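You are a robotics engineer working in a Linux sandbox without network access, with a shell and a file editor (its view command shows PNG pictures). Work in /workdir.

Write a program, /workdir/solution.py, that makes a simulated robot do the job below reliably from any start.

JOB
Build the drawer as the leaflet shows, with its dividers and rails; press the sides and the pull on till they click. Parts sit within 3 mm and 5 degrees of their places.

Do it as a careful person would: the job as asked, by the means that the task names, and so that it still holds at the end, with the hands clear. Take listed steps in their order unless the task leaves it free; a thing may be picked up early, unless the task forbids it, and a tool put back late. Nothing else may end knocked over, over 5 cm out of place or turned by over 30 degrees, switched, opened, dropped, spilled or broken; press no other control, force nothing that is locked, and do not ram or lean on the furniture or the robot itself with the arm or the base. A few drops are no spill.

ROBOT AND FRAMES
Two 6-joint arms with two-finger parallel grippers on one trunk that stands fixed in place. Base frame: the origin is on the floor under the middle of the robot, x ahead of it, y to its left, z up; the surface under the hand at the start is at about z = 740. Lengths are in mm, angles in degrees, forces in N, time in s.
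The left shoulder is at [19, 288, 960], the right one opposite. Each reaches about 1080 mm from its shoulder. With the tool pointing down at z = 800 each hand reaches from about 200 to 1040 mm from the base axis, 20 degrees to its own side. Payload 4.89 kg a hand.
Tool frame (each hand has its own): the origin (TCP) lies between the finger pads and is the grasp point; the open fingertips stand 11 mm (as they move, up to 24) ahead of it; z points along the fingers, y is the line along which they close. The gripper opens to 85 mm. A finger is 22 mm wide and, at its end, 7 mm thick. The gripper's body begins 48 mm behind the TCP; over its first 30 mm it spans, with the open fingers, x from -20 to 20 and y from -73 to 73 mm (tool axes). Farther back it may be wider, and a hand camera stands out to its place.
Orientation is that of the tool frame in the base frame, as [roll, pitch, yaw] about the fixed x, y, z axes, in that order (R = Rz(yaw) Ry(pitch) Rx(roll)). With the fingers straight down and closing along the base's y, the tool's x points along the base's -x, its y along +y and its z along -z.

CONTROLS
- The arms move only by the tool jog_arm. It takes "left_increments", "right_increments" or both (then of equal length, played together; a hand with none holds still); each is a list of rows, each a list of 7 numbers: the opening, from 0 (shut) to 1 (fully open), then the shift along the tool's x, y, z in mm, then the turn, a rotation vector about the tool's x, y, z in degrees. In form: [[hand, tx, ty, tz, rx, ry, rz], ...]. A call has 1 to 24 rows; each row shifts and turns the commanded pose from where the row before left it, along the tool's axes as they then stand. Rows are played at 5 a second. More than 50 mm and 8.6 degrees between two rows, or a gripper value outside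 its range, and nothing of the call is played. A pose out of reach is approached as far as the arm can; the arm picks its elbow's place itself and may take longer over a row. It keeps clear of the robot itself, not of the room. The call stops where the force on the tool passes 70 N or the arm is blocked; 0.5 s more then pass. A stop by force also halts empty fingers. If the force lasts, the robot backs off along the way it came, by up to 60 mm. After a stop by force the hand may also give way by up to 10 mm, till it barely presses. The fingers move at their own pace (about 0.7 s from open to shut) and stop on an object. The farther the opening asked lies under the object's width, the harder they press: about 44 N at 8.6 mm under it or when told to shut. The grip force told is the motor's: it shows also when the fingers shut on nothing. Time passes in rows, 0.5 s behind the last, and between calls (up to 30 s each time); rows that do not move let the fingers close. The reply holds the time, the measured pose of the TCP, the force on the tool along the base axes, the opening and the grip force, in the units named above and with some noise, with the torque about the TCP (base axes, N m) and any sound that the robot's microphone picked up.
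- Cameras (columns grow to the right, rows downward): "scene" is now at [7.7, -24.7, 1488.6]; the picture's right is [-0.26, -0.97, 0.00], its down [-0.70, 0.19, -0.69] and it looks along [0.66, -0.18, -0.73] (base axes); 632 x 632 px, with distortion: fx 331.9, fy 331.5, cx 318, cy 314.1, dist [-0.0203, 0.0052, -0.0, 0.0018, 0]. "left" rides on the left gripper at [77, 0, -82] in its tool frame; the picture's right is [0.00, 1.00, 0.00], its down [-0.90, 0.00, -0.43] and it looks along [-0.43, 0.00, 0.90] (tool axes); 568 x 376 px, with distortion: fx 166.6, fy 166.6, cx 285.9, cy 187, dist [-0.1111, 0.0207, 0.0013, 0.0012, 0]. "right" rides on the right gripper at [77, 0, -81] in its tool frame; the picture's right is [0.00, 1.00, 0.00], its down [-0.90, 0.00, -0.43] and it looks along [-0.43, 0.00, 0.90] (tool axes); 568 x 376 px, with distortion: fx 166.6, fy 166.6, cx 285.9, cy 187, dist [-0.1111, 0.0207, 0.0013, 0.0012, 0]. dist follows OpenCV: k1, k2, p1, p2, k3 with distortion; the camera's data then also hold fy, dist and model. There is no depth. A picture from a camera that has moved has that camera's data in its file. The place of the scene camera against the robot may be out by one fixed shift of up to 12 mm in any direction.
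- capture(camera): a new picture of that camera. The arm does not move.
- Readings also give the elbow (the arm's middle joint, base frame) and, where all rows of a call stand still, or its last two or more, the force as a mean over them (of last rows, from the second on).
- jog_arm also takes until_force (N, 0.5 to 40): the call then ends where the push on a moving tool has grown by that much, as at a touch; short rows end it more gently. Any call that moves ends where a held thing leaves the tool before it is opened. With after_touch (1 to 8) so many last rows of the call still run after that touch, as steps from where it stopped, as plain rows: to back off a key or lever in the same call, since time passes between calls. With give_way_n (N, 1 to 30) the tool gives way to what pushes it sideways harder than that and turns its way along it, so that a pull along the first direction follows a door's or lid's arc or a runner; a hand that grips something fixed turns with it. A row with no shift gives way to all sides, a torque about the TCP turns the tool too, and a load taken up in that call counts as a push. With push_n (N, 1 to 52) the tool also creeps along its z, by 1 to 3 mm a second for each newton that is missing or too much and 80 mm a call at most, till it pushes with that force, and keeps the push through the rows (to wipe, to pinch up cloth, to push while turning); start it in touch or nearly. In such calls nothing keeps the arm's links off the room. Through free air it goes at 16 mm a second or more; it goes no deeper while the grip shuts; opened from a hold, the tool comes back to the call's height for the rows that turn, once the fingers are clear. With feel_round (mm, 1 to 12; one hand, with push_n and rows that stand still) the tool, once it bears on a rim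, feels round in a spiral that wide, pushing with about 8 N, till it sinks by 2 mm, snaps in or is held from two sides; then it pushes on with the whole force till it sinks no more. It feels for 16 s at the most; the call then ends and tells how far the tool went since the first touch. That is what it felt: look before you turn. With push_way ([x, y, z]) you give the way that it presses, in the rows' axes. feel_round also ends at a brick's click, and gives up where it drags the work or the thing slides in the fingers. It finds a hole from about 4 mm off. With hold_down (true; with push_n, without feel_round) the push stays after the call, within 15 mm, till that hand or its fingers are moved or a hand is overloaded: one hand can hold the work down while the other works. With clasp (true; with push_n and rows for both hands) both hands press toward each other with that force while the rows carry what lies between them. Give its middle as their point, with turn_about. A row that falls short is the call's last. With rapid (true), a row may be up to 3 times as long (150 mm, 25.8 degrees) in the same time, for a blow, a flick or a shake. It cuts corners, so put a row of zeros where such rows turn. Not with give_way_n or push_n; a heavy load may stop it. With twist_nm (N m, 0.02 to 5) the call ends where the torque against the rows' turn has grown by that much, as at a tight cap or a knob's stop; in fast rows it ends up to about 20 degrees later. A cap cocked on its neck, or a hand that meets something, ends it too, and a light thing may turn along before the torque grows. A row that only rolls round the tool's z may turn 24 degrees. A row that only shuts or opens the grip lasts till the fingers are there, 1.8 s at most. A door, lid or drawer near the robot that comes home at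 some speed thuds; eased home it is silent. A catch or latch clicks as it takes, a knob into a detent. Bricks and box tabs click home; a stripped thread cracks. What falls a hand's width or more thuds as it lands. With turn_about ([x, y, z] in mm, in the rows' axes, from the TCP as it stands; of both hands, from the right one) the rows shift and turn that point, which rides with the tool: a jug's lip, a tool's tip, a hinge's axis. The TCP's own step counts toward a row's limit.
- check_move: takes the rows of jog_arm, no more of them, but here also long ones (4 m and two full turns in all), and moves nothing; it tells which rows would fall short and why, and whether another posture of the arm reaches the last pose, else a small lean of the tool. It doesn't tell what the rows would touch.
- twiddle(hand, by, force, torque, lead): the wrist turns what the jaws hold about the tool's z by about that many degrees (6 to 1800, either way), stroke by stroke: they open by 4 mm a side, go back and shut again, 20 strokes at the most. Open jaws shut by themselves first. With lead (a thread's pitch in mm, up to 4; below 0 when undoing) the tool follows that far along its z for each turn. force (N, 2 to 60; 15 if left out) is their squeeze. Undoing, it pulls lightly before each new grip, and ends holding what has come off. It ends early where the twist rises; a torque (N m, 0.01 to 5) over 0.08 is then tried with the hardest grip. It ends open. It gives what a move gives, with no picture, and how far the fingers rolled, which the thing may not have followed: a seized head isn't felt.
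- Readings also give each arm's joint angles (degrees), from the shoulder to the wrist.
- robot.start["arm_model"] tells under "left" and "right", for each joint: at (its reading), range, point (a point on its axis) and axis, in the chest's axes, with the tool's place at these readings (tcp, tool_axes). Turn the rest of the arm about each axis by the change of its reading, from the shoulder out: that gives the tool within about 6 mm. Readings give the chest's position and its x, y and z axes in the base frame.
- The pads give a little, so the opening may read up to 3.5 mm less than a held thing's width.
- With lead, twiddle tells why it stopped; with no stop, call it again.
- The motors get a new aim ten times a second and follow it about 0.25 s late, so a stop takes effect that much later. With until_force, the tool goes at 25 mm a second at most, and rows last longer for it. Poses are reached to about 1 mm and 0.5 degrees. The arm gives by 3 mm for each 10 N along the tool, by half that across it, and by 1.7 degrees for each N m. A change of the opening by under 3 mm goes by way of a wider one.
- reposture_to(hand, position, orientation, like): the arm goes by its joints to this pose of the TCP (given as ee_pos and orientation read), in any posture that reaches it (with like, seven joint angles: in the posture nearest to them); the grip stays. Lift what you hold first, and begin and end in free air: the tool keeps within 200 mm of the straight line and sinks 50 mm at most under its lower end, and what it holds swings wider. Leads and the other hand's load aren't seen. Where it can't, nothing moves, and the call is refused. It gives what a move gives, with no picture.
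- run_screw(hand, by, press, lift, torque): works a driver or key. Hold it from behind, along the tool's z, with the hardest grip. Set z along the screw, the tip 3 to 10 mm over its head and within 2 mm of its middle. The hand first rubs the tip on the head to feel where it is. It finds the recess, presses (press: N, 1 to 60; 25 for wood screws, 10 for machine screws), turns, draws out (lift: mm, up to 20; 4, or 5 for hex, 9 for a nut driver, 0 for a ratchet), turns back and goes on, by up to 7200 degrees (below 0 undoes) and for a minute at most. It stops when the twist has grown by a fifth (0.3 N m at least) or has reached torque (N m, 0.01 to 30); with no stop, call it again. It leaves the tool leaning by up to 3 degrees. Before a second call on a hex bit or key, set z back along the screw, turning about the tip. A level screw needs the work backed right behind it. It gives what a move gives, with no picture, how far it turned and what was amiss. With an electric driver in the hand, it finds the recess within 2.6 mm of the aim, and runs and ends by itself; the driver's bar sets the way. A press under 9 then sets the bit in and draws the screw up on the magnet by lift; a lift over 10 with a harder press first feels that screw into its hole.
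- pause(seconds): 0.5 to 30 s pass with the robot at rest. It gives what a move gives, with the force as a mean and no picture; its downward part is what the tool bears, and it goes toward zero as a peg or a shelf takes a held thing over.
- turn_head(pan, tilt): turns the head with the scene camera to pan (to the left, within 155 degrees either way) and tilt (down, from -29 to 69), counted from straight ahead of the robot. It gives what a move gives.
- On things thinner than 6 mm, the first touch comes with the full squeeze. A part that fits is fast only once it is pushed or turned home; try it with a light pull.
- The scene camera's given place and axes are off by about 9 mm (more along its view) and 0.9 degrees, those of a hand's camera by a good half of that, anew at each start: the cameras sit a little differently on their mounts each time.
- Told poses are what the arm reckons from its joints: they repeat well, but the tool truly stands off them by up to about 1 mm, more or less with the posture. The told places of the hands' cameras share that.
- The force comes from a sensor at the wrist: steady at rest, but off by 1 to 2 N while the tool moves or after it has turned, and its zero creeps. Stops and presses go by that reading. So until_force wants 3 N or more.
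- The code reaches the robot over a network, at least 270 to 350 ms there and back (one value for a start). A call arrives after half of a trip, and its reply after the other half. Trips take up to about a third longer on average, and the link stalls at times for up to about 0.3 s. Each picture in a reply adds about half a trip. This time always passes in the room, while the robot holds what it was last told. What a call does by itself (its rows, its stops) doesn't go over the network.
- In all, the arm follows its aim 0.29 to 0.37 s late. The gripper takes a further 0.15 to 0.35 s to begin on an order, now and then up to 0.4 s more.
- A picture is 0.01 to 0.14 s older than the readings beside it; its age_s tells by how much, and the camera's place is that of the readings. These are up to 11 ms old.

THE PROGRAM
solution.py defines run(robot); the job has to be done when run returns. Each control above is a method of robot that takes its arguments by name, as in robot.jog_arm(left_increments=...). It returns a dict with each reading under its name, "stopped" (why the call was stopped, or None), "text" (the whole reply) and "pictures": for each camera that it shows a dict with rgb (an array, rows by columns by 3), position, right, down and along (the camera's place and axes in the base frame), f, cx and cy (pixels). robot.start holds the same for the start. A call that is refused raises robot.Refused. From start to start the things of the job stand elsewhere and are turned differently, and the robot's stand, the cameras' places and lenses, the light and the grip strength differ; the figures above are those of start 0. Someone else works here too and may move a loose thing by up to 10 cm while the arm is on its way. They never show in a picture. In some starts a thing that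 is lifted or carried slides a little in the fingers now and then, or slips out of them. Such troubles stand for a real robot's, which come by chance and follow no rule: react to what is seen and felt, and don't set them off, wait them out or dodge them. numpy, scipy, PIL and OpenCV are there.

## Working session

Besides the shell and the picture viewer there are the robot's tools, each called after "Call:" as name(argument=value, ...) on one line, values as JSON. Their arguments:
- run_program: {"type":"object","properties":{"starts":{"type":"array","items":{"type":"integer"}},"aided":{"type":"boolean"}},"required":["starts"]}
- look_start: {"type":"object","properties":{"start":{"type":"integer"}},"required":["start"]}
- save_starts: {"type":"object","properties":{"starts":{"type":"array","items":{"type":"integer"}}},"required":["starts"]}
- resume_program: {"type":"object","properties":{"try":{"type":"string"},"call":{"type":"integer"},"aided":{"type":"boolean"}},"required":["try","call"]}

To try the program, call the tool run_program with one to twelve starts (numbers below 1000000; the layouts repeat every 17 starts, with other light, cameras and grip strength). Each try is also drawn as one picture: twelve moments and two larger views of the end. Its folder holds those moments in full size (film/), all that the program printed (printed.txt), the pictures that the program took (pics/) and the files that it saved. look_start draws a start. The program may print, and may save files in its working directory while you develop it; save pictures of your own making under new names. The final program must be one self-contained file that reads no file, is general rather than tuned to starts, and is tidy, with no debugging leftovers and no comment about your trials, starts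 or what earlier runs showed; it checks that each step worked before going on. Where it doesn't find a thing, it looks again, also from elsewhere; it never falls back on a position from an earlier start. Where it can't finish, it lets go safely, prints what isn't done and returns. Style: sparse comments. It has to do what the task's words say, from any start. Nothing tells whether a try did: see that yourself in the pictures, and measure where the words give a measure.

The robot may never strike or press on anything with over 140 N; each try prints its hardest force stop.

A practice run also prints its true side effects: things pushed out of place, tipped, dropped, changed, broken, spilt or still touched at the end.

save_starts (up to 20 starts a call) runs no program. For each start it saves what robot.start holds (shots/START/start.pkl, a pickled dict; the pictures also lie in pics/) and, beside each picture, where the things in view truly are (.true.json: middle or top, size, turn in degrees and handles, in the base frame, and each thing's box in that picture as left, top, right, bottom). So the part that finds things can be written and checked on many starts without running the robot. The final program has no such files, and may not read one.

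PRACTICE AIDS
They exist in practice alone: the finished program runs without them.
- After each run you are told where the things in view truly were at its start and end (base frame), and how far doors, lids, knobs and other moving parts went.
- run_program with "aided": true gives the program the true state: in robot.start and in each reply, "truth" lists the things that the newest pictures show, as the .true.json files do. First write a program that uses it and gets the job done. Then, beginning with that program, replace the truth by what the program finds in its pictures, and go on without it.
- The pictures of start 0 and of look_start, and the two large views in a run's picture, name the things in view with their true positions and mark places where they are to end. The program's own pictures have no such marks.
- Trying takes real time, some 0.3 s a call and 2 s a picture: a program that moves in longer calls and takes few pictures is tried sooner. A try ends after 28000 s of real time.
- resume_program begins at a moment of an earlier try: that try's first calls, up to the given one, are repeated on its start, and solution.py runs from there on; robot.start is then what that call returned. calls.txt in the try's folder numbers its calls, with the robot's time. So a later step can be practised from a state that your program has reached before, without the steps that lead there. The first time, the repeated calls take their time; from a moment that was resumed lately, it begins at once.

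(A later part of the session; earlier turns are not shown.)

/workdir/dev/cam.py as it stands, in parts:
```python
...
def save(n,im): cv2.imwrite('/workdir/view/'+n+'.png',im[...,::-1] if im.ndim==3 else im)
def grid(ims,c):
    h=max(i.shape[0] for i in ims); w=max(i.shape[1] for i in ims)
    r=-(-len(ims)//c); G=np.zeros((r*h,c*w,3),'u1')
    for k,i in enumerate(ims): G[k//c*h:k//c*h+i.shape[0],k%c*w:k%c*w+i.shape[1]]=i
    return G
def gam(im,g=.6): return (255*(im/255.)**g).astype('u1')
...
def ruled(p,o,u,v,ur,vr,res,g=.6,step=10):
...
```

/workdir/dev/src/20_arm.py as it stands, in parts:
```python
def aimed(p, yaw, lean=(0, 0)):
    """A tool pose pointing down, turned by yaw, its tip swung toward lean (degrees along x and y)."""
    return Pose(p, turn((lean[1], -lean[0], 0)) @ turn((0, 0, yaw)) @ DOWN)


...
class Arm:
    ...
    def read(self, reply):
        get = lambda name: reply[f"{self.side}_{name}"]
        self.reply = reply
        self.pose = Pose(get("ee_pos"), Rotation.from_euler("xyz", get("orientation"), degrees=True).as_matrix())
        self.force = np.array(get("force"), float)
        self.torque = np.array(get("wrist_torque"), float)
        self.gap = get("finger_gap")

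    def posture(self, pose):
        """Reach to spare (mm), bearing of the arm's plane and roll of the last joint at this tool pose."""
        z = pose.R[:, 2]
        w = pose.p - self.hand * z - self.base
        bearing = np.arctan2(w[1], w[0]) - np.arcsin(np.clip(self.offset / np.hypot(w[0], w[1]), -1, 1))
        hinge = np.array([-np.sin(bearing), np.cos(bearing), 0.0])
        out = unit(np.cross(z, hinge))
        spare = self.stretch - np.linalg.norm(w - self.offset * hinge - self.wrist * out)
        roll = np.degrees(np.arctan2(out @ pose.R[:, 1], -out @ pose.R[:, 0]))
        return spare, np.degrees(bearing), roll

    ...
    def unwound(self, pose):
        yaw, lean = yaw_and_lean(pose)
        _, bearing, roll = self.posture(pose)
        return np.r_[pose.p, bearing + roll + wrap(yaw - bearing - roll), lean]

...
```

View /workdir/start0/pics/000_scene.png

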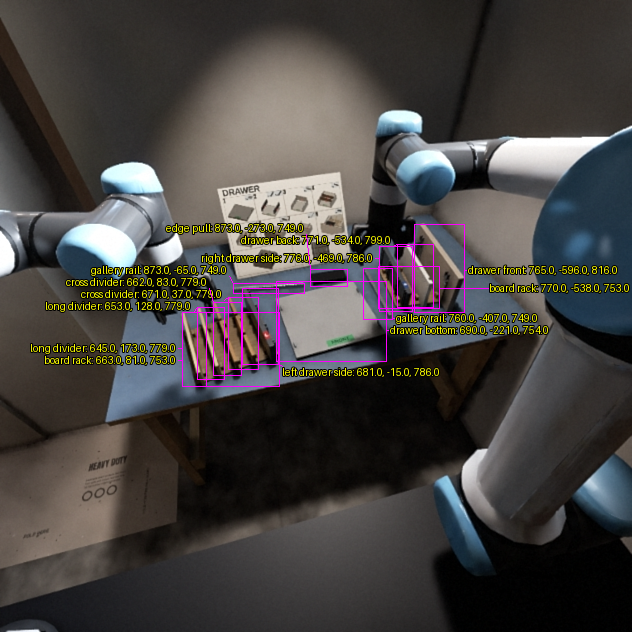

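```bash
cd /workdir && ls view runs/*/ && cat dev/lib0.py dev/ex1.py
```

```text
runs/002_start2/:
pics

runs/003_start0/:
calls.txt
film
film.png
pics
printed.txt
shots.pkl
solution.py

runs/004_start0/:
calls.txt
film
film.png
pics
printed.txt
solution.py

runs/005_start0/:
calls.txt
film
film.png
pics
printed.txt
shots.pkl
solution.py

runs/006_start0/:
calls.txt
film
film.png
pics
printed.txt
shots.pkl
solution.py

runs/007_start0/:
calls.txt
film
film.png
pics
printed.txt
shots.pkl
solution.py

runs/008_start0/:
calls.txt
film
film.png
pics
printed.txt
shots.pkl
solution.py

runs/009_start0/:
calls.txt
film
film.png
pics
printed.txt
shots.pkl
solution.py

view:
a.png
b.png
c.png
import numpy as np, pickle, os
from scipy.spatial.transform import Rotation as Rot
def Rz(a): return Rot.from_euler('z',a,degrees=True).as_matrix()
def Ry(a): return Rot.from_euler('y',a,degrees=True).as_matrix()
def Rx(a): return Rot.from_euler('x',a,degrees=True).as_matrix()
DOWN=np.diag([-1.,1,-1])
CAM=np.array([77,0,-81.5])
class B:
    def __init__(s,robot):
        s.r=robot; s.last=robot.start; s.g={'left':1.,'right':1.}; s.n=0; s.shots=[]
    def pose(s,h):
        return np.array(s.last[h+'_ee_pos']),Rot.from_euler('xyz',s.last[h+'_orientation'],degrees=True).as_matrix()
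    def move(s,h,p,R=None,g=None,step=45,**kw):
        p0,R0=s.pose(h)
        if R is None: R=R0
        if g is not None: s.g[h]=g
        p=np.array(p,float)
        rv=Rot.from_matrix(R0.T@R).as_rotvec(degrees=True)
        n=int(max(1,np.ceil(np.linalg.norm(p-p0)/step),np.ceil(np.linalg.norm(rv)/8)))
        rows=[];Rc=R0
        for i in range(n):
            rows.append([s.g[h],*(Rc.T@(p-p0)/n),*(rv/n)])
            Rc=Rc@Rot.from_rotvec(rv/n,degrees=True).as_matrix()
        for i in range(0,n,24):
            s.last=s.r.jog_arm(**{h+'_increments':[[float(x) for x in r] for r in rows[i:i+24]]},**kw)
            if s.last['stopped']: print('stopped',s.last['stopped']);break
        q,Q=s.pose(h)
        if np.abs(q-p).max()>3: print(h,'to',p.round(1),'err',(q-p).round(1),Rot.from_matrix(R.T@Q).as_rotvec(degrees=True).round(1),s.last[h+'_force'],'t',s.last['time_s'],list(s.last.get('pictures',{})))
        return s.last
    def snap(s,h,tag=''):
        r=s.r.capture(camera=h)
        d=dict(r['pictures'][h]); d['tag']=tag; d['cam']=h; d['truth']=r.get('truth'); d['read']={k:v for k,v in s.last.items() if k not in('pictures','truth')}
        s.shots.append(d)
        return d
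    def save(s): pickle.dump(s.shots,open('shots.pkl','wb'))
def T(b,name,k=0):
    t=[t for t in b.r.start['truth'] if t['name']==name][k]
    return np.array(t['centre']),Rz(t['yaw'])
def look(b,h,tgt,yaw,tilt,dist,tag):
    R=Rz(yaw)@Ry(-tilt)@DOWN
    d=R@np.array([-.15,0,.989])
    b.move(h,np.array(tgt)-d*dist-R@CAM,R)
    b.snap(h,tag)
def still(b,h,g,n=5):
    b.g[h]=g
    b.last=b.r.jog_arm(**{h+'_increments':[[g,0,0,0,0,0,0]]*n})
    print('grip',b.last[h+'_finger_gap'],b.last[h+'_grip_force'],b.last[h+'_force'])
def pick(b,h,p,yaw,g=.4):
    R=Rz(yaw)@DOWN
    b.move(h,[p[0],p[1],990],R,g=g); b.move(h,np.array(p)+[0,0,50],R); b.move(h,p,R,step=15)
    still(b,h,0); b.snap(h,'held0')
    b.move(h,np.array(p)+[0,0,40],R,step=10); b.move(h,[p[0],p[1],1020],R); still(b,h,0); b.snap(h,'held1')
def put(b,h,p,yaw,g=.4):
    R=Rz(yaw)@DOWN
    b.move(h,[p[0],p[1],1020],R); b.move(h,np.array(p)+[0,0,40],R);b.move(h,np.array(p)+[0,0,30],R); b.move(h,np.array(p)+[0,0,.5],R,step=10)
    still(b,h,g);b.move(h,[p[0],p[1],990],R)
def view(b,h,tgt,R,dist,tag):
    d=R@np.array([-.2,0,.98])
    b.move(h,np.array(tgt)-d*dist-R@CAM,R)
    b.snap(h,tag)
def run(robot):
    np.set_printoptions(suppress=True,precision=2,linewidth=200)
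    b=B(robot)
    b.move('left',[450,450,1050])
    h='right'
    b.move(h,[650,-250,950],DOWN)
    def st(tag):
        p,R=b.pose(h); print(tag,p-[650,-250,950],Rot.from_matrix(DOWN.T@R).as_rotvec(degrees=True),b.last[h+'_force'],b.last['time_s'])
    def jog(rows,**k):
        b.last=robot.jog_arm(right_increments=[[1.]+[float(x) for x in r] for r in rows],**k); st(str(rows[0])+'x%d'%len(rows)+str(k))
    st('start')
    Z=[0]*6
    for i in range(2): jog([Z])
    b.last=robot.pause(seconds=1); st('pause')
    for i in range(5): jog([[0,.3,0,0,0,0]])
    for i in range(3): jog([[0,-.3,0,0,0,0],Z])
    for i in range(3): jog([[0,0,0,0,0,.1]])
    for i in range(4): jog([[0,0,2,0,0,0]])
    for i in range(4): jog([[0,0,-2,0,0,0],Z,Z])
    for i in range(3): jog([[0,0,2,0,0,0]]*5);jog([[0,0,-2,0,0,0]]*5)
    for i in range(2): jog([[0,0,2,0,0,0]]*5,until_force=5);jog([[0,0,-10,0,0,0]])
    for i in range(2): jog([[0,40,0,0,0,5]]*3);jog([Z]);jog([[0,-40,0,0,0,-5]]*3);jog([Z])
    P=np.array([620,-130,1040.])
    H=Rx(30)@Rz(90)@DOWN
    b.move(h,P,H)
    view(b,'left',P+H@[0,0,-40],Rx(-60)@DOWN,170,'g')
    for g in(0.1,.22,.35,.55,.75,1):
        still(b,h,g); b.snap('left','g%.2f'%g)
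    b.move('left',[500,300,1100],DOWN)
    H=Rx(50)@DOWN
    b.move(h,P,H,g=.3)
    view(b,'left',P+H@[30,0,-80],Rx(-40)@DOWN,220,'gside')
    b.save()
```

```bash
cd /workdir && sed -i 's/roll = np.degrees(np.arctan2(out @ pose.R\[:, 1\], -out @ pose.R\[:, 0\]))/roll = np.degrees(np.arctan2(-out @ pose.R[:, 1], -out @ pose.R[:, 0]))/' dev/src/20_arm.py && cat dev/src/00_head.py dev/src/20_arm.py dev/ex2.py > solution.py && python3 -c "
import pickle,numpy as np
from solution import *
class R: start=pickle.load(open('shots/0/start.pkl','rb'))
for s in('left','right'):
    a=Arm(R,s); print(a.posture(a.pose), R.start[s+'_joint angles'])
    for y in(0,60,-170,170): print(y,a.posture(aimed((600,0,900),y)),a.unwound(aimed((600,0,900),y)).round(1))
"
```

```text
(np.float64(288.7178443119152), np.float64(-17.361708593012402), np.float64(17.261733321869567)) [17.3, 11.5, 0.0, 99.5, 111.0, 90.0, 17.3]
0 (np.float64(217.8438169589955), np.float64(-26.582494002038718), np.float64(26.582494002038718)) [600.   0. 900.   0.   0.   0.]
60 (np.float64(217.8438169589955), np.float64(-26.582494002038718), np.float64(86.58249400203871)) [600.   0. 900.  60.   0.   0.]
-170 (np.float64(217.8438169589955), np.float64(-26.582494002038718), np.float64(-143.41750599796129)) [ 600.    0.  900. -170.    0.    0.]
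170 (np.float64(217.8438169589955), np.float64(-26.582494002038718), np.float64(-163.41750599796129)) [ 600.    0.  900. -190.    0.    0.]
(np.float64(293.61651714937136), np.float64(-3.307290870692641), np.float64(3.3072858445837507)) [-3.3, 7.6, 0.0, 100.4, 107.9, 90.0, -3.3]
0 (np.float64(217.85483778176786), np.float64(26.581922557085583), np.float64(-26.581922557085583)) [600.   0. 900.   0.   0.   0.]
60 (np.float64(217.85483778176786), np.float64(26.581922557085583), np.float64(33.41807744291441)) [600.   0. 900.  60.   0.   0.]
-170 (np.float64(217.85483778176786), np.float64(26.581922557085583), np.float64(163.4180774429144)) [600.   0. 900. 190.   0.   0.]
170 (np.float64(217.85483778176786), np.float64(26.581922557085583), np.float64(143.4180774429144)) [600.   0. 900. 170.   0.   0.]
```

Call:
run_program(starts=[0,1,2,3,4,5,6,7,8], aided=true)

```text
start 0: the program ran to its end; ended at 94 s after 47 calls; force stops 0; side effects: none; picture: runs/010_start0/film.png
truly, at the start (base frame, mm): drawer bottom middle [690.0, -221.0, 754.0], turned -86.0 degrees; drawer back middle [771.0, -534.0, 799.0], turned -5.0 degrees; drawer front middle [765.0, -596.0, 816.0], turned -5.0 degrees; cross divider middle [671.0, 37.0, 779.0], turned 11.0 degrees; long divider middle [653.0, 128.0, 779.0], turned 11.0 degrees; cross divider middle [662.0, 83.0, 779.0], turned 11.0 degrees; long divider middle [645.0, 173.0, 779.0], turned 11.0 degrees; gallery rail middle [873.0, -65.0, 749.0], turned 171.0 degrees; gallery rail middle [760.0, -407.0, 749.0], turned -91.0 degrees; left drawer side middle [681.0, -15.0, 786.0], turned -79.0 degrees; right drawer side middle [776.0, -469.0, 786.0], turned -95.0 degrees; edge pull middle [873.0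, -273.0, 749.0], turned -92.0 degrees; board rack middle [663.0, 81.0, 753.0], turned -79.0 degrees; board rack middle [770.0, -538.0, 753.0], turned -95.0 degrees
truly, at the end (base frame, mm): drawer bottom middle [690.0, -221.0, 754.0], turned -86.0 degrees; drawer back middle [771.0, -534.0, 799.0], turned -5.0 degrees; drawer front middle [765.0, -596.0, 816.0], turned -5.0 degrees; cross divider middle [671.0, 37.0, 779.0], turned 11.0 degrees; long divider middle [653.0, 128.0, 779.0], turned 11.0 degrees; cross divider middle [662.0, 83.0, 779.0], turned 11.0 degrees; long divider middle [645.0, 173.0, 779.0], turned 11.0 degrees; gallery rail middle [873.0, -65.0, 749.0], turned 171.0 degrees; gallery rail middle [760.0, -407.0, 749.0], turned -91.0 degrees; left drawer side middle [681.0, -15.0, 786.0], turned -79.0 degrees; right drawer side middle [776.0, -469.0, 786.0], turned -95.0 degrees; edge pull middle [873.0, -273.0, 749.0], turned -92.0 degrees

start 1: the program ran to its end; ended at 96 s after 47 calls; force stops 0; side effects: none; picture: runs/010_start1/film.png
truly, at the start (base frame, mm): drawer bottom middle [660.0, -205.0, 754.0], turned -97.0 degrees; drawer back middle [710.0, -529.0, 799.0], turned 1.0 degrees; drawer front middle [711.0, -591.0, 816.0], turned 1.0 degrees; cross divider middle [675.0, 100.0, 779.0], turned -1.0 degrees; long divider middle [676.0, 192.0, 779.0], turned -1.0 degrees; cross divider middle [675.0, 146.0, 779.0], turned -1.0 degrees; long divider middle [676.0, 238.0, 779.0], turned -1.0 degrees; gallery rail middle [883.0, 183.0, 749.0], turned -28.0 degrees; gallery rail middle [879.0, -344.0, 749.0], turned 179.0 degrees; left drawer side middle [674.0, 47.0, 786.0], turned -91.0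 degrees; right drawer side middle [709.0, -464.0, 786.0], turned -89.0 degrees; edge pull middle [848.0, -110.0, 749.0], turned -96.0 degrees; board rack middle [675.0, 144.0, 753.0], turned -91.0 degrees
truly, at the end (base frame, mm): drawer bottom middle [660.0, -205.0, 754.0], turned -97.0 degrees; drawer back middle [710.0, -529.0, 799.0], turned 1.0 degrees; drawer front middle [711.0, -591.0, 816.0], turned 1.0 degrees; cross divider middle [675.0, 100.0, 779.0], turned -1.0 degrees; long divider middle [676.0, 192.0, 779.0], turned -1.0 degrees; cross divider middle [675.0, 146.0, 779.0], turned -1.0 degrees; long divider middle [676.0, 238.0, 779.0], turned -1.0 degrees; gallery rail middle [883.0, 183.0, 749.0], turned -28.0 degrees; gallery rail middle [879.0, -344.0, 749.0], turned 179.0 degrees; left drawer side middle [674.0, 47.0, 786.0], turned -91.0 degrees; right drawer side middle [709.0, -464.0, 786.0], turned -89.0 degrees; edge pull middle [848.0, -110.0, 749.0], turned -96.0 degrees

start 2: the program ran to its end; ended at 94 s after 47 calls; force stops 0; side effects: none; picture: runs/010_start2/film.png
truly, at the start (base frame, mm): drawer bottom middle [678.0, -168.0, 754.0], turned -178.0 degrees; drawer back middle [713.0, -550.0, 799.0], turned -17.0 degrees; drawer front middle [695.0, -610.0, 816.0], turned -17.0 degrees; cross divider middle [702.0, 75.0, 779.0], turned 7.0 degrees; long divider middle [691.0, 166.0, 779.0], turned 7.0 degrees; cross divider middle [697.0, 120.0, 779.0], turned 7.0 degrees; long divider middle [685.0, 212.0, 779.0], turned 7.0 degrees; gallery rail middle [900.0, 18.0, 749.0], turned 9.0 degrees; gallery rail middle [958.0, -332.0, 749.0], turned 2.0 degrees; left drawer side middle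 [709.0, 22.0, 786.0], turned -83.0 degrees; right drawer side middle [685.0, -341.0, 777.0], turned -94.0 degrees; edge pull middle [897.0, -216.0, 749.0], turned -98.0 degrees; board rack middle [697.0, 118.0, 753.0], turned -83.0 degrees; board rack middle [712.0, -554.0, 753.0], turned -107.0 degrees
truly, at the end (base frame, mm): drawer bottom middle [678.0, -168.0, 754.0], turned -178.0 degrees; drawer back middle [713.0, -550.0, 799.0], turned -17.0 degrees; drawer front middle [695.0, -610.0, 816.0], turned -17.0 degrees; cross divider middle [702.0, 75.0, 779.0], turned 7.0 degrees; long divider middle [691.0, 166.0, 779.0], turned 7.0 degrees; cross divider middle [697.0, 120.0, 779.0], turned 7.0 degrees; long divider middle [685.0, 212.0, 779.0], turned 7.0 degrees; gallery rail middle [900.0, 18.0, 749.0], turned 9.0 degrees; gallery rail middle [958.0, -332.0, 749.0], turned 2.0 degrees; left drawer side middle [709.0, 22.0, 786.0], turned -83.0 degrees; right drawer side middle [685.0, -341.0, 777.0], turned -94.0 degrees; edge pull middle [897.0, -216.0, 749.0], turned -98.0 degrees

start 3: the program ran to its end; ended at 99 s after 47 calls; force stops 0; side effects: none; picture: runs/010_start3/film.png
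truly, at the start (base frame, mm): drawer bottom middle [680.0, -111.0, 754.0], turned -99.0 degrees; drawer back middle [698.0, -432.0, 799.0], turned 1.0 degrees; drawer front middle [699.0, -494.0, 816.0], turned 1.0 degrees; cross divider middle [692.0, 137.0, 779.0], turned 1.0 degrees; long divider middle [691.0, 229.0, 779.0], turned 1.0 degrees; cross divider middle [691.0, 183.0, 779.0], turned 1.0 degrees; long divider middle [690.0, 275.0, 779.0], turned 1.0 degrees; gallery rail middle [885.0, 64.0, 749.0], turned 10.0 degrees; gallery rail middle [905.0, -410.0, 749.0], turned 11.0 degrees; left drawer side middle [693.0, 84.0, 786.0], turned -89.0 degrees; right drawer side middle [696.0, -367.0, 786.0], turned -89.0 degrees; edge pull middle [896.0, -182.0, 749.0], turned -71.0 degrees; board rack middle [691.0, 181.0, 753.0], turned -89.0 degrees
truly, at the end (base frame, mm): drawer bottom middle [680.0, -111.0, 754.0], turned -99.0 degrees; drawer back middle [698.0, -432.0, 799.0], turned 1.0 degrees; drawer front middle [699.0, -494.0, 816.0], turned 1.0 degrees; cross divider middle [692.0, 137.0, 779.0], turned 1.0 degrees; long divider middle [691.0, 229.0, 779.0], turned 1.0 degrees; cross divider middle [691.0, 183.0, 779.0], turned 1.0 degrees; long divider middle [690.0, 275.0, 779.0], turned 1.0 degrees; gallery rail middle [885.0, 64.0, 749.0], turned 10.0 degrees; gallery rail middle [905.0, -410.0, 749.0], turned 11.0 degrees; left drawer side middle [693.0, 84.0, 786.0], turned -89.0 degrees; right drawer side middle [696.0, -367.0, 786.0], turned -89.0 degrees; edge pull middle [896.0, -182.0, 749.0], turned -71.0 degrees

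start 4: the program ran to its end; ended at 97 s after 47 calls; force stops 0; side effects: none; picture: runs/010_start4/film.png
truly, at the start (base frame, mm): drawer bottom middle [720.0, -177.0, 754.0], turned -9.0 degrees; drawer back middle [725.0, -544.0, 799.0], turned 13.0 degrees; drawer front middle [739.0, -605.0, 816.0], turned 13.0 degrees; cross divider middle [768.0, 86.0, 779.0], turned 2.0 degrees; long divider middle [764.0, 178.0, 779.0], turned 2.0 degrees; cross divider middle [766.0, 132.0, 779.0], turned 2.0 degrees; long divider middle [762.0, 224.0, 779.0], turned 2.0 degrees; gallery rail middle [953.0, 16.0, 749.0], turned 14.0 degrees; gallery rail middle [931.0, -412.0, 749.0], turned -7.0 degrees; left drawer side middle [770.0, 33.0, 786.0], turned -88.0 degrees; right drawer side middle [771.0, -375.0, 777.0], turned 103.0 degrees; edge pull middle [960.0, -215.0, 749.0], turned -96.0 degrees; board rack middle [766.0, 130.0, 753.0], turned -88.0 degrees; board rack middle [726.0, -548.0, 753.0], turned -77.0 degrees
truly, at the end (base frame, mm): drawer bottom middle [720.0, -177.0, 754.0], turned -9.0 degrees; drawer back middle [725.0, -544.0, 799.0], turned 13.0 degrees; drawer front middle [739.0, -605.0, 816.0], turned 13.0 degrees; cross divider middle [768.0, 86.0, 779.0], turned 2.0 degrees; long divider middle [764.0, 178.0, 779.0], turned 2.0 degrees; cross divider middle [766.0, 132.0, 779.0], turned 2.0 degrees; long divider middle [762.0, 224.0, 779.0], turned 2.0 degrees; gallery rail middle [953.0, 16.0, 749.0], turned 14.0 degrees; gallery rail middle [931.0, -412.0, 749.0], turned -7.0 degrees; left drawer side middle [770.0, 33.0, 786.0], turned -88.0 degrees; right drawer side middle [771.0, -375.0, 777.0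], turned 103.0 degrees; edge pull middle [960.0, -215.0, 749.0], turned -96.0 degrees

start 5: the program ran to its end; ended at 101 s after 47 calls; force stops 0; side effects: none; picture: runs/010_start5/film.png
truly, at the start (base frame, mm): drawer bottom middle [642.0, -121.0, 754.0], turned 90.0 degrees; drawer back middle [662.0, -452.0, 799.0], turned 25.0 degrees; drawer front middle [689.0, -508.0, 816.0], turned 25.0 degrees; cross divider middle [680.0, 122.0, 779.0], turned -5.0 degrees; long divider middle [688.0, 214.0, 779.0], turned -5.0 degrees; cross divider middle [684.0, 168.0, 779.0], turned -5.0 degrees; long divider middle [692.0, 260.0, 779.0], turned -5.0 degrees; gallery rail middle [848.0, 64.0, 749.0], turned 10.0 degrees; gallery rail middle [897.0, -416.0, 749.0], turned -6.0 degrees; left drawer side middle [675.0, 69.0, 786.0], turned -95.0 degrees; right drawer side middle [635.0, -393.0, 786.0], turned -65.0 degrees; edge pull middle [867.0, -149.0, 749.0], turned 132.0 degrees; board rack middle [684.0, 166.0, 753.0], turned -95.0 degrees; board rack middle [664.0, -456.0, 753.0], turned -65.0 degrees
truly, at the end (base frame, mm): drawer bottom middle [642.0, -121.0, 754.0], turned 90.0 degrees; drawer back middle [662.0, -452.0, 799.0], turned 25.0 degrees; drawer front middle [689.0, -508.0, 816.0], turned 25.0 degrees; cross divider middle [680.0, 122.0, 779.0], turned -5.0 degrees; long divider middle [688.0, 214.0, 779.0], turned -5.0 degrees; cross divider middle [684.0, 168.0, 779.0], turned -5.0 degrees; long divider middle [692.0, 260.0, 779.0], turned -5.0 degrees; gallery rail middle [848.0, 64.0, 749.0], turned 10.0 degrees; gallery rail middle [897.0, -416.0, 749.0], turned -6.0 degrees; left drawer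 side middle [675.0, 69.0, 786.0], turned -95.0 degrees; right drawer side middle [635.0, -393.0, 786.0], turned -65.0 degrees; edge pull middle [867.0, -149.0, 749.0], turned 132.0 degrees; board rack middle [664.0, -456.0, 753.0], turned -65.0 degrees

start 6: the program ran to its end; ended at 95 s after 47 calls; force stops 0; side effects: none; picture: runs/010_start6/film.png
truly, at the start (base frame, mm): drawer bottom middle [714.0, -159.0, 754.0], turned -84.0 degrees; drawer back middle [743.0, -465.0, 799.0], turned -6.0 degrees; drawer front middle [736.0, -527.0, 816.0], turned -6.0 degrees; cross divider middle [736.0, 135.0, 779.0], turned 2.0 degrees; long divider middle [733.0, 227.0, 779.0], turned 2.0 degrees; cross divider middle [734.0, 181.0, 779.0], turned 2.0 degrees; long divider middle [732.0, 273.0, 779.0], turned 2.0 degrees; gallery rail middle [936.0, -24.0, 749.0], turned -15.0 degrees; gallery rail middle [769.0, -330.0, 749.0], turned -91.0 degrees; left drawer side middle [738.0, 82.0, 786.0], turned -88.0 degrees; right drawer side middle [750.0, -400.0, 786.0], turned -96.0 degrees; edge pull middle [911.0, -227.0, 749.0], turned -96.0 degrees; board rack middle [735.0, 179.0, 753.0], turned -88.0 degrees; board rack middle [742.0, -469.0, 753.0], turned -96.0 degrees
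truly, at the end (base frame, mm): drawer bottom middle [714.0, -159.0, 754.0], turned -84.0 degrees; drawer back middle [743.0, -465.0, 799.0], turned -6.0 degrees; drawer front middle [736.0, -527.0, 816.0], turned -6.0 degrees; cross divider middle [736.0, 135.0, 779.0], turned 2.0 degrees; long divider middle [733.0, 227.0, 779.0], turned 2.0 degrees; cross divider middle [734.0, 181.0, 779.0], turned 2.0 degrees; long divider middle [732.0, 273.0, 779.0], turned 2.0 degrees; gallery rail middle [936.0, -24.0, 749.0], turned -15.0 degrees; gallery rail middle [769.0, -330.0, 749.0], turned -91.0 degrees; left drawer side middle [738.0, 82.0, 786.0], turned -88.0 degrees; right drawer side middle [750.0, -400.0, 786.0], turned -96.0 degrees; edge pull middle [911.0, -227.0, 749.0], turned -96.0 degrees

start 7: the program crashed; ended at 93 s after 45 calls; force stops 0; side effects: none; picture: runs/010_start7/film.png
truly, at the start (base frame, mm): drawer bottom middle [712.0, -250.0, 754.0], turned 6.0 degrees; drawer back middle [750.0, -505.0, 799.0], turned 0.0 degrees; drawer front middle [817.0, -666.0, 807.0], turned 3.0 degrees; cross divider middle [716.0, 87.0, 779.0], turned -2.0 degrees; long divider middle [719.0, 179.0, 779.0], turned -2.0 degrees; cross divider middle [717.0, 133.0, 779.0], turned -2.0 degrees; long divider middle [720.0, 225.0, 779.0], turned -2.0 degrees; gallery rail middle [875.0, 39.0, 749.0], turned -1.0 degrees; gallery rail middle [910.0, -385.0, 749.0], turned 177.0 degrees; left drawer side middle [689.0, -48.0, 777.0], turned -88.0 degrees; right drawer side middle [750.0, -440.0, 786.0], turned -90.0 degrees; edge pull middle [935.0, -121.0, 749.0], turned -89.0 degrees; board rack middle [750.0, -509.0,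 753.0], turned -90.0 degrees; board rack middle [717.0, 131.0, 753.0], turned -92.0 degrees
truly, at the end (base frame, mm): drawer bottom middle [712.0, -250.0, 754.0], turned 6.0 degrees; drawer back middle [750.0, -505.0, 799.0], turned 0.0 degrees; drawer front middle [817.0, -666.0, 807.0], turned 3.0 degrees; cross divider middle [716.0, 87.0, 779.0], turned -2.0 degrees; long divider middle [719.0, 179.0, 779.0], turned -2.0 degrees; cross divider middle [717.0, 133.0, 779.0], turned -2.0 degrees; long divider middle [720.0, 225.0, 779.0], turned -2.0 degrees; gallery rail middle [875.0, 39.0, 749.0], turned -1.0 degrees; gallery rail middle [910.0, -385.0, 749.0], turned 177.0 degrees; left drawer side middle [689.0, -48.0, 777.0], turned -88.0 degrees; right drawer side middle [750.0, -440.0, 786.0], turned -90.0 degrees; edge pull middle [935.0, -121.0, 749.0], turned -89.0 degrees; board rack middle [750.0, -509.0, 753.0], turned -90.0 degrees
Traceback (most recent call last):
  File "solution.py", line 223, in run
    a.go(a.drawn_in(R.shifted(cam-R((77,0,-81))),25)); a.look()
    ~~~~^^^^^^^^^^^^^^^^^^^^^^^^^^^^^^^^^^^^^^^^^^^^^
  File "solution.py", line 174, in go
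    raise Trouble(f"the {self.side} arm was stopped: {self.reply['stopped']}")
<run_path>.Trouble: the right arm was stopped: stopped in row 7 (right hand): the arm was blocked; the commanded pose is now the measured one

start 8: the program ran to its end; ended at 97 s after 47 calls; force stops 0; side effects: none; picture: runs/010_start8/film.png
truly, at the start (base frame, mm): drawer bottom middle [722.0, -254.0, 754.0], turned -98.0 degrees; drawer back middle [767.0, -544.0, 799.0], turned 2.0 degrees; drawer front middle [726.0, -750.0, 807.0], turned -19.0 degrees; cross divider middle [701.0, 17.0, 779.0], turned 8.0 degrees; long divider middle [688.0, 108.0, 779.0], turned 8.0 degrees; cross divider middle [695.0, 63.0, 779.0], turned 8.0 degrees; long divider middle [682.0, 154.0, 779.0], turned 8.0 degrees; gallery rail middle [907.0, -76.0, 749.0], turned -5.0 degrees; gallery rail middle [981.0, -515.0, 749.0], turned 173.0 degrees; left drawer side middle [714.0, -70.0, 777.0], turned 92.0 degrees; right drawer side middle [765.0, -479.0, 786.0], turned -88.0 degrees; edge pull middle [949.0, -302.0, 749.0], turned -102.0 degrees; board rack middle [695.0, 61.0, 753.0], turned -82.0 degrees; board rack middle [768.0, -548.0, 753.0], turned -88.0 degrees
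truly, at the end (base frame, mm): drawer bottom middle [722.0, -254.0, 754.0], turned -98.0 degrees; drawer back middle [767.0, -544.0, 799.0], turned 2.0 degrees; drawer front middle [726.0, -750.0, 807.0], turned -19.0 degrees; cross divider middle [701.0, 17.0, 779.0], turned 8.0 degrees; long divider middle [688.0, 108.0, 779.0], turned 8.0 degrees; cross divider middle [695.0, 63.0, 779.0], turned 8.0 degrees; long divider middle [682.0, 154.0, 779.0], turned 8.0 degrees; gallery rail middle [907.0, -76.0, 749.0], turned -5.0 degrees; gallery rail middle [981.0, -515.0, 749.0], turned 173.0 degrees; left drawer side middle [714.0, -70.0, 777.0], turned 92.0 degrees; right drawer side middle [765.0, -479.0, 786.0], turned -88.0 degrees; edge pull middle [949.0, -302.0, 749.0], turned -102.0 degrees
```

```bash
cd /workdir && tail -5 runs/010_start7/calls.txt | cut -c1-400
```

```text
41 87.6 s jog_arm
42 88.0 s capture
43 90.5 s jog_arm
44 90.9 s capture
45 93.2 s jog_arm
```

View /workdir/runs/010_start7/film.png

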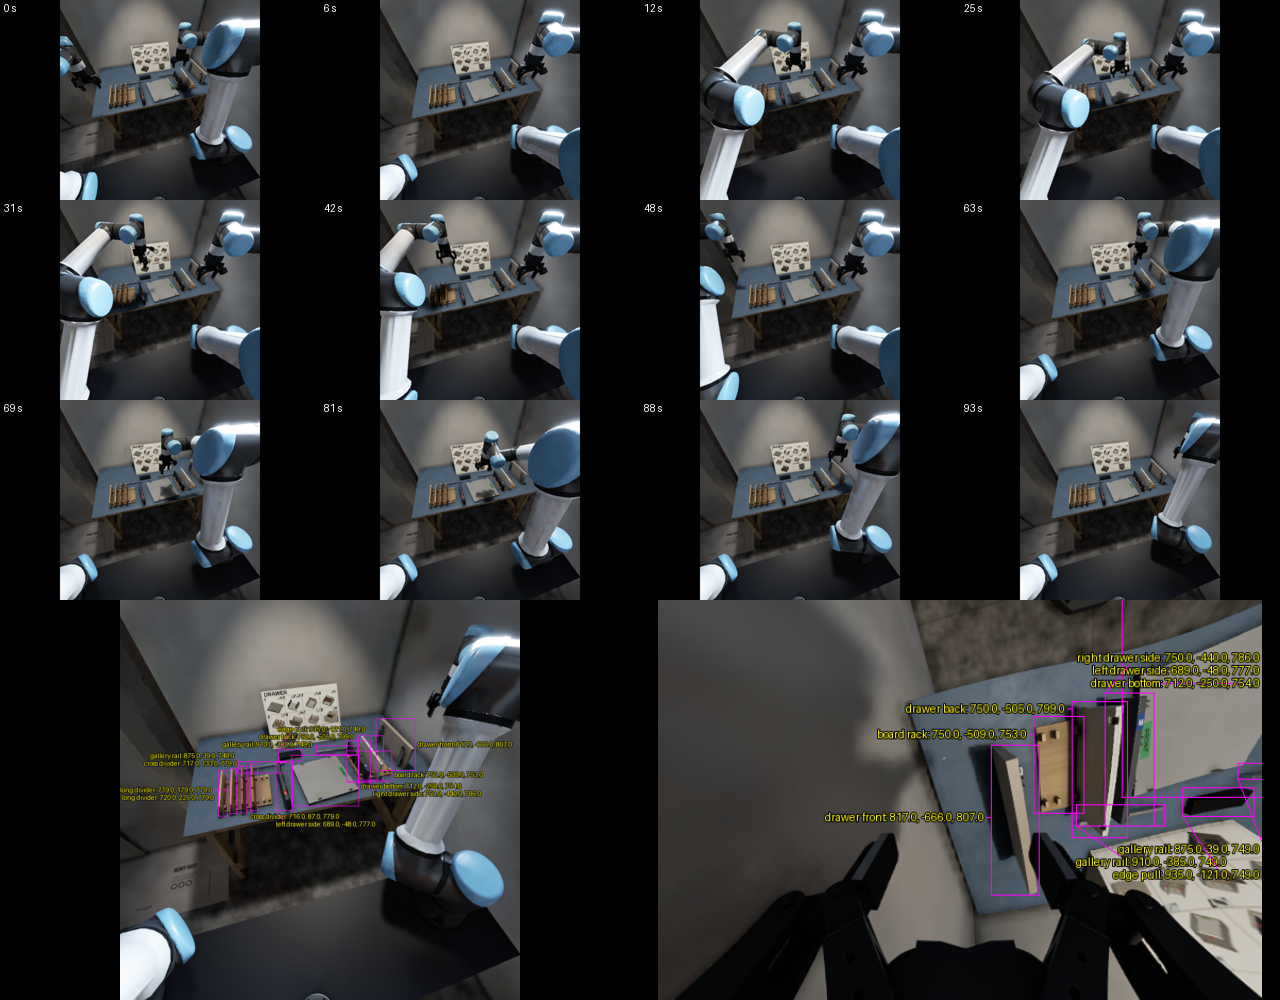

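```bash
cd /workdir && ls runs/010_start7/film runs/010_start7/pics | head -40; cat runs/010_start7/printed.txt | tail -3; python3 -c "
import sys; sys.path.insert(0,'dev')
from cam import *
import json,glob
f=sorted(glob.glob('runs/010_start7/pics/*right.png'))[-1]; print(f); print(open(f.replace('.png','.json')).read()[:600])
"
```

```text
runs/010_start7/film:
00_0s.png
01_6s.png
02_12s.png
03_25s.png
04_31s.png
05_42s.png
06_48s.png
07_63s.png
08_69s.png
09_81s.png
10_88s.png
11_93s.png

runs/010_start7/pics:
000_left.json
000_left.png
000_right.json
000_right.png
000_scene.json
000_scene.png
004_scene.json
004_scene.png
006_left.json
006_left.png
009_left.json
009_left.png
012_left.json
012_left.png
016_left.json
016_left.png
019_left.json
019_left.png
022_left.json
022_left.png
024_left.json
024_left.png
027_left.json
027_left.png
029_left.json
  File "solution.py", line 174, in go
    raise Trouble(f"the {self.side} arm was stopped: {self.reply['stopped']}")
<run_path>.Trouble: the right arm was stopped: stopped in row 7 (right hand): the arm was blocked; the commanded pose is now the measured one
runs/010_start7/pics/058_right.png
{"position": [746.1, -669.8, 1120.4], "right": [0.2323, 0.9726, -0.0055], "down": [0.8801, -0.2078, 0.4268], "along": [0.4139, -0.1041, -0.9043], "f": 166.6, "cx": 285.9, "cy": 187.0, "fy": 166.6, "dist": [-0.1111, 0.0207, 0.0013, 0.0012, 0], "model": "radial", "age_s": 0.038}
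```

```bash
cd /workdir && python3 -c "
import sys; sys.path.insert(0,'dev')
from cam import *
ims=[]
for s in (7,8,0,11):
    st=pickle.load(open(f'shots/{s}/start.pkl','rb')); ims.append(gam(st['pictures']['scene']['rgb']))
save('a',grid(ims,2))
"
```

```text
(no output)
```

View /workdir/view/a.png

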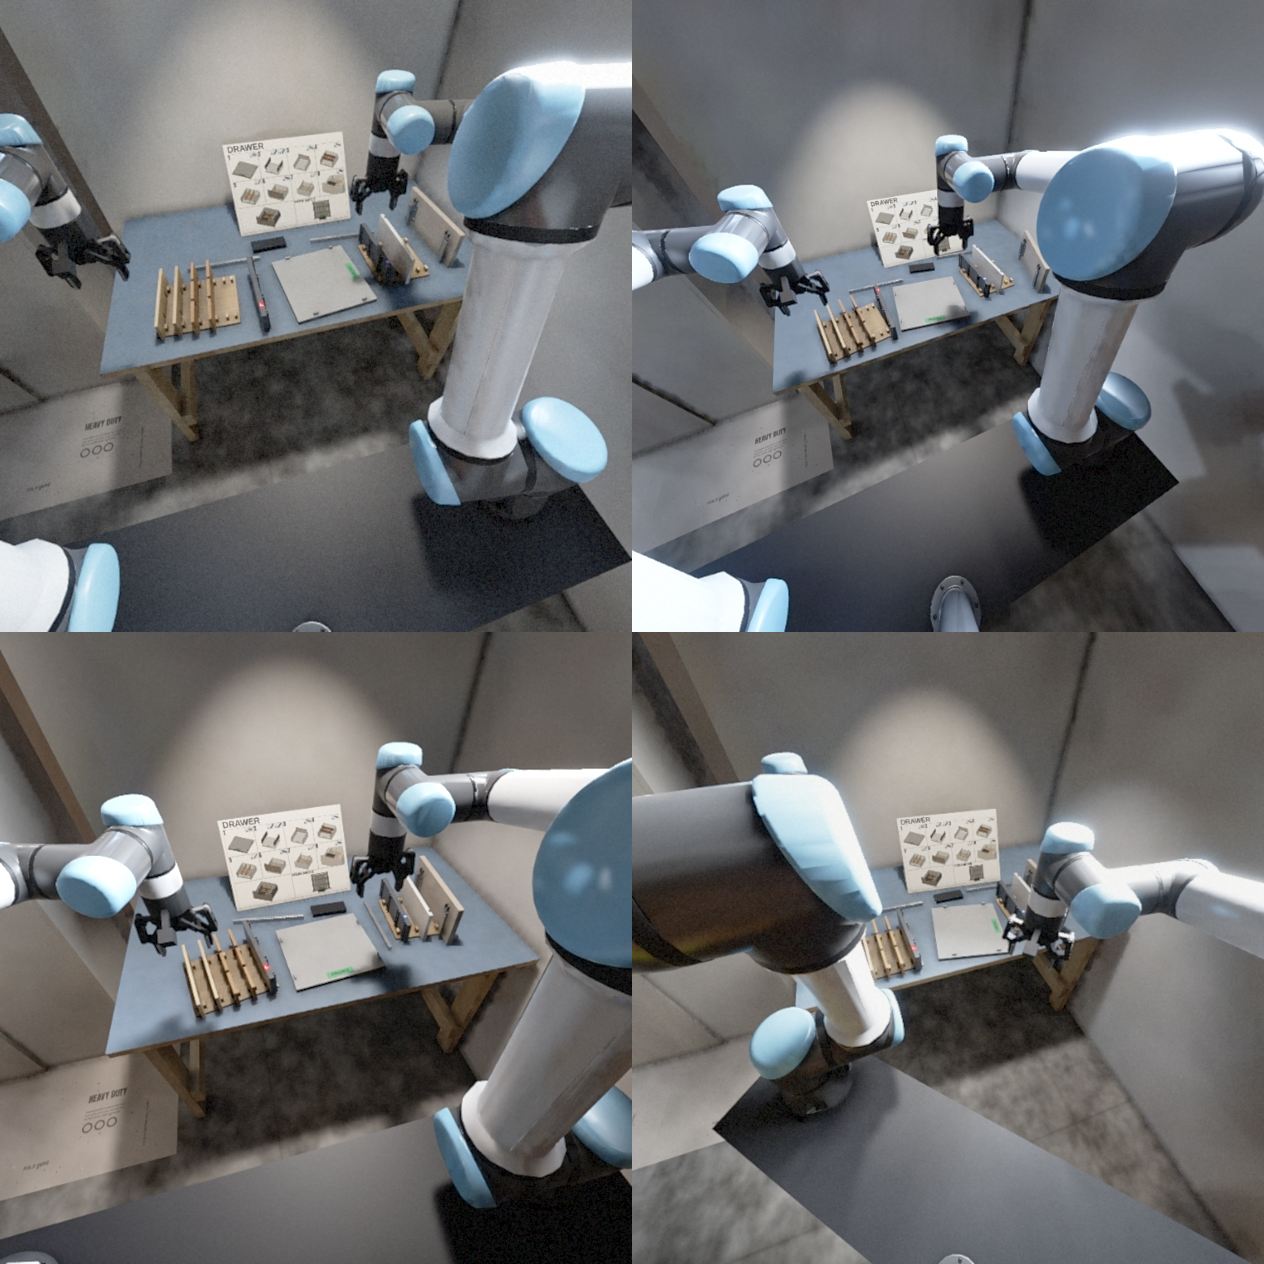

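```bash
cd /workdir && python3 -c "
import sys; sys.path.insert(0,'dev')
from cam import *
ims=[]
for s in (0,8):
    L=pickle.load(open(f'runs/010_start{s}/shots.pkl','rb')); p=L[0]
    ims.append(ruled(p,(0,0,740),(0,-1,0),(1,0,0),(-700,1300),(1400,200),3.2,step=100))
    ims.append(ruled(p,(0,0,0),(0,-1,0),(1,0,0),(-700,1300),(1400,200),3.2,step=100))
st=pickle.load(open(f'shots/7/start.pkl','rb')); p=st['pictures']['scene']
ims.append(ruled(p,(0,0,740),(0,-1,0),(1,0,0),(-700,1300),(1400,200),3.2,step=100))
ims.append(ruled(p,(0,0,0),(0,-1,0),(1,0,0),(-700,1300),(1400,200),3.2,step=100))
save('a',grid(ims,2))
"
```

```text
(no output)
```

View /workdir/view/a.png

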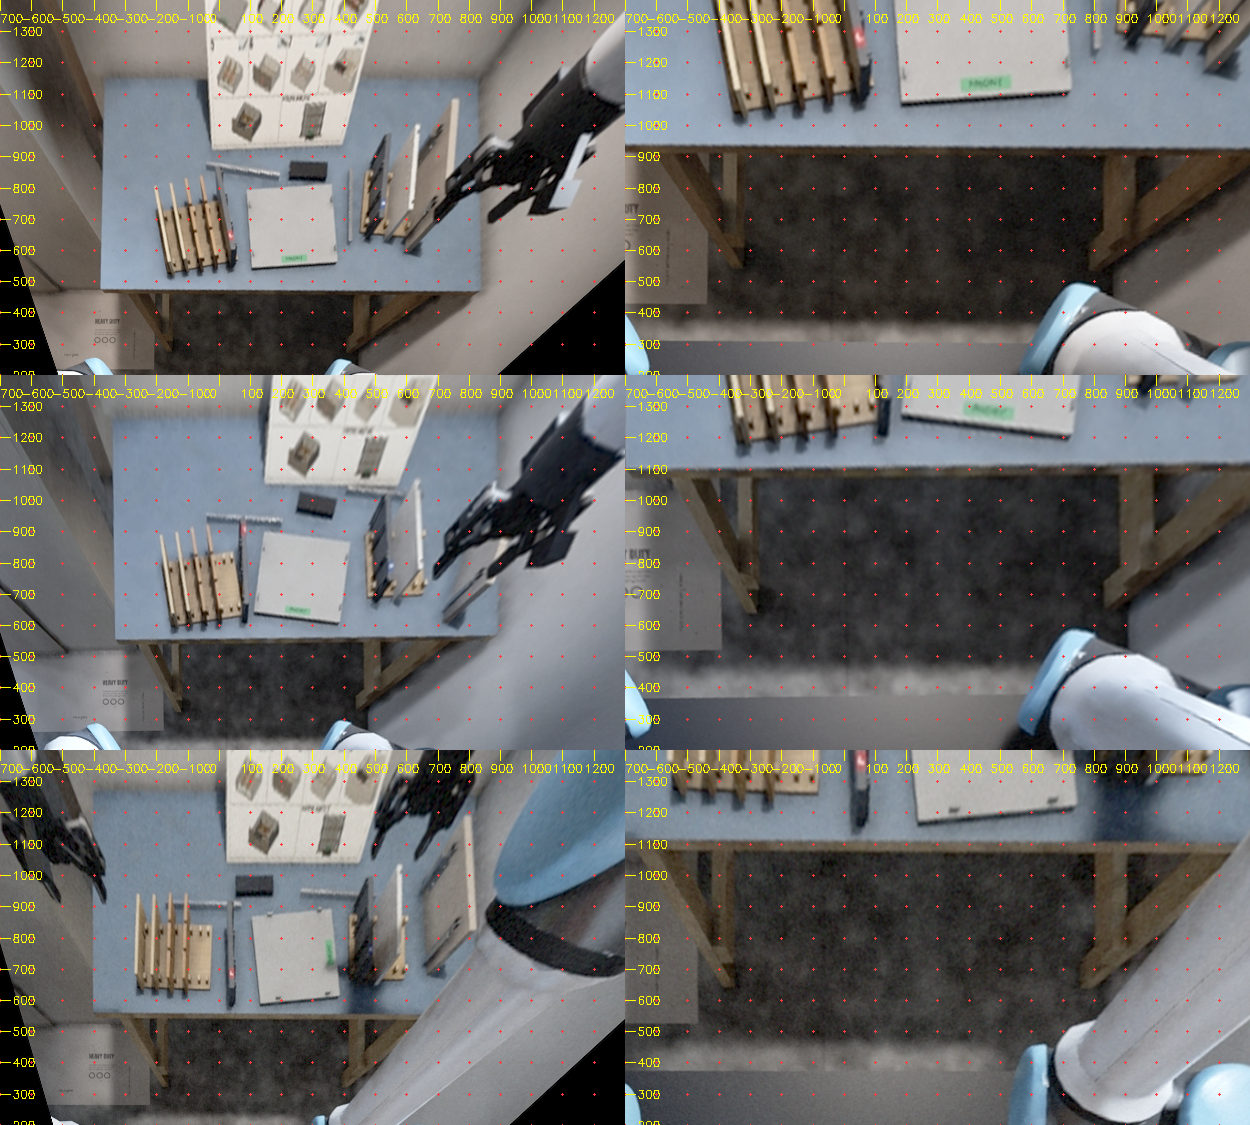

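```bash
cd /workdir && python3 -c "
import sys; sys.path.insert(0,'dev')
from cam import *
L=pickle.load(open(f'runs/010_start4/shots.pkl','rb'))
save('a',grid([gam(L[i]['rgb'],.75) for i in (1,3,6,7,8,9,17,18,19)],3))
"
```

```text
(no output)
```

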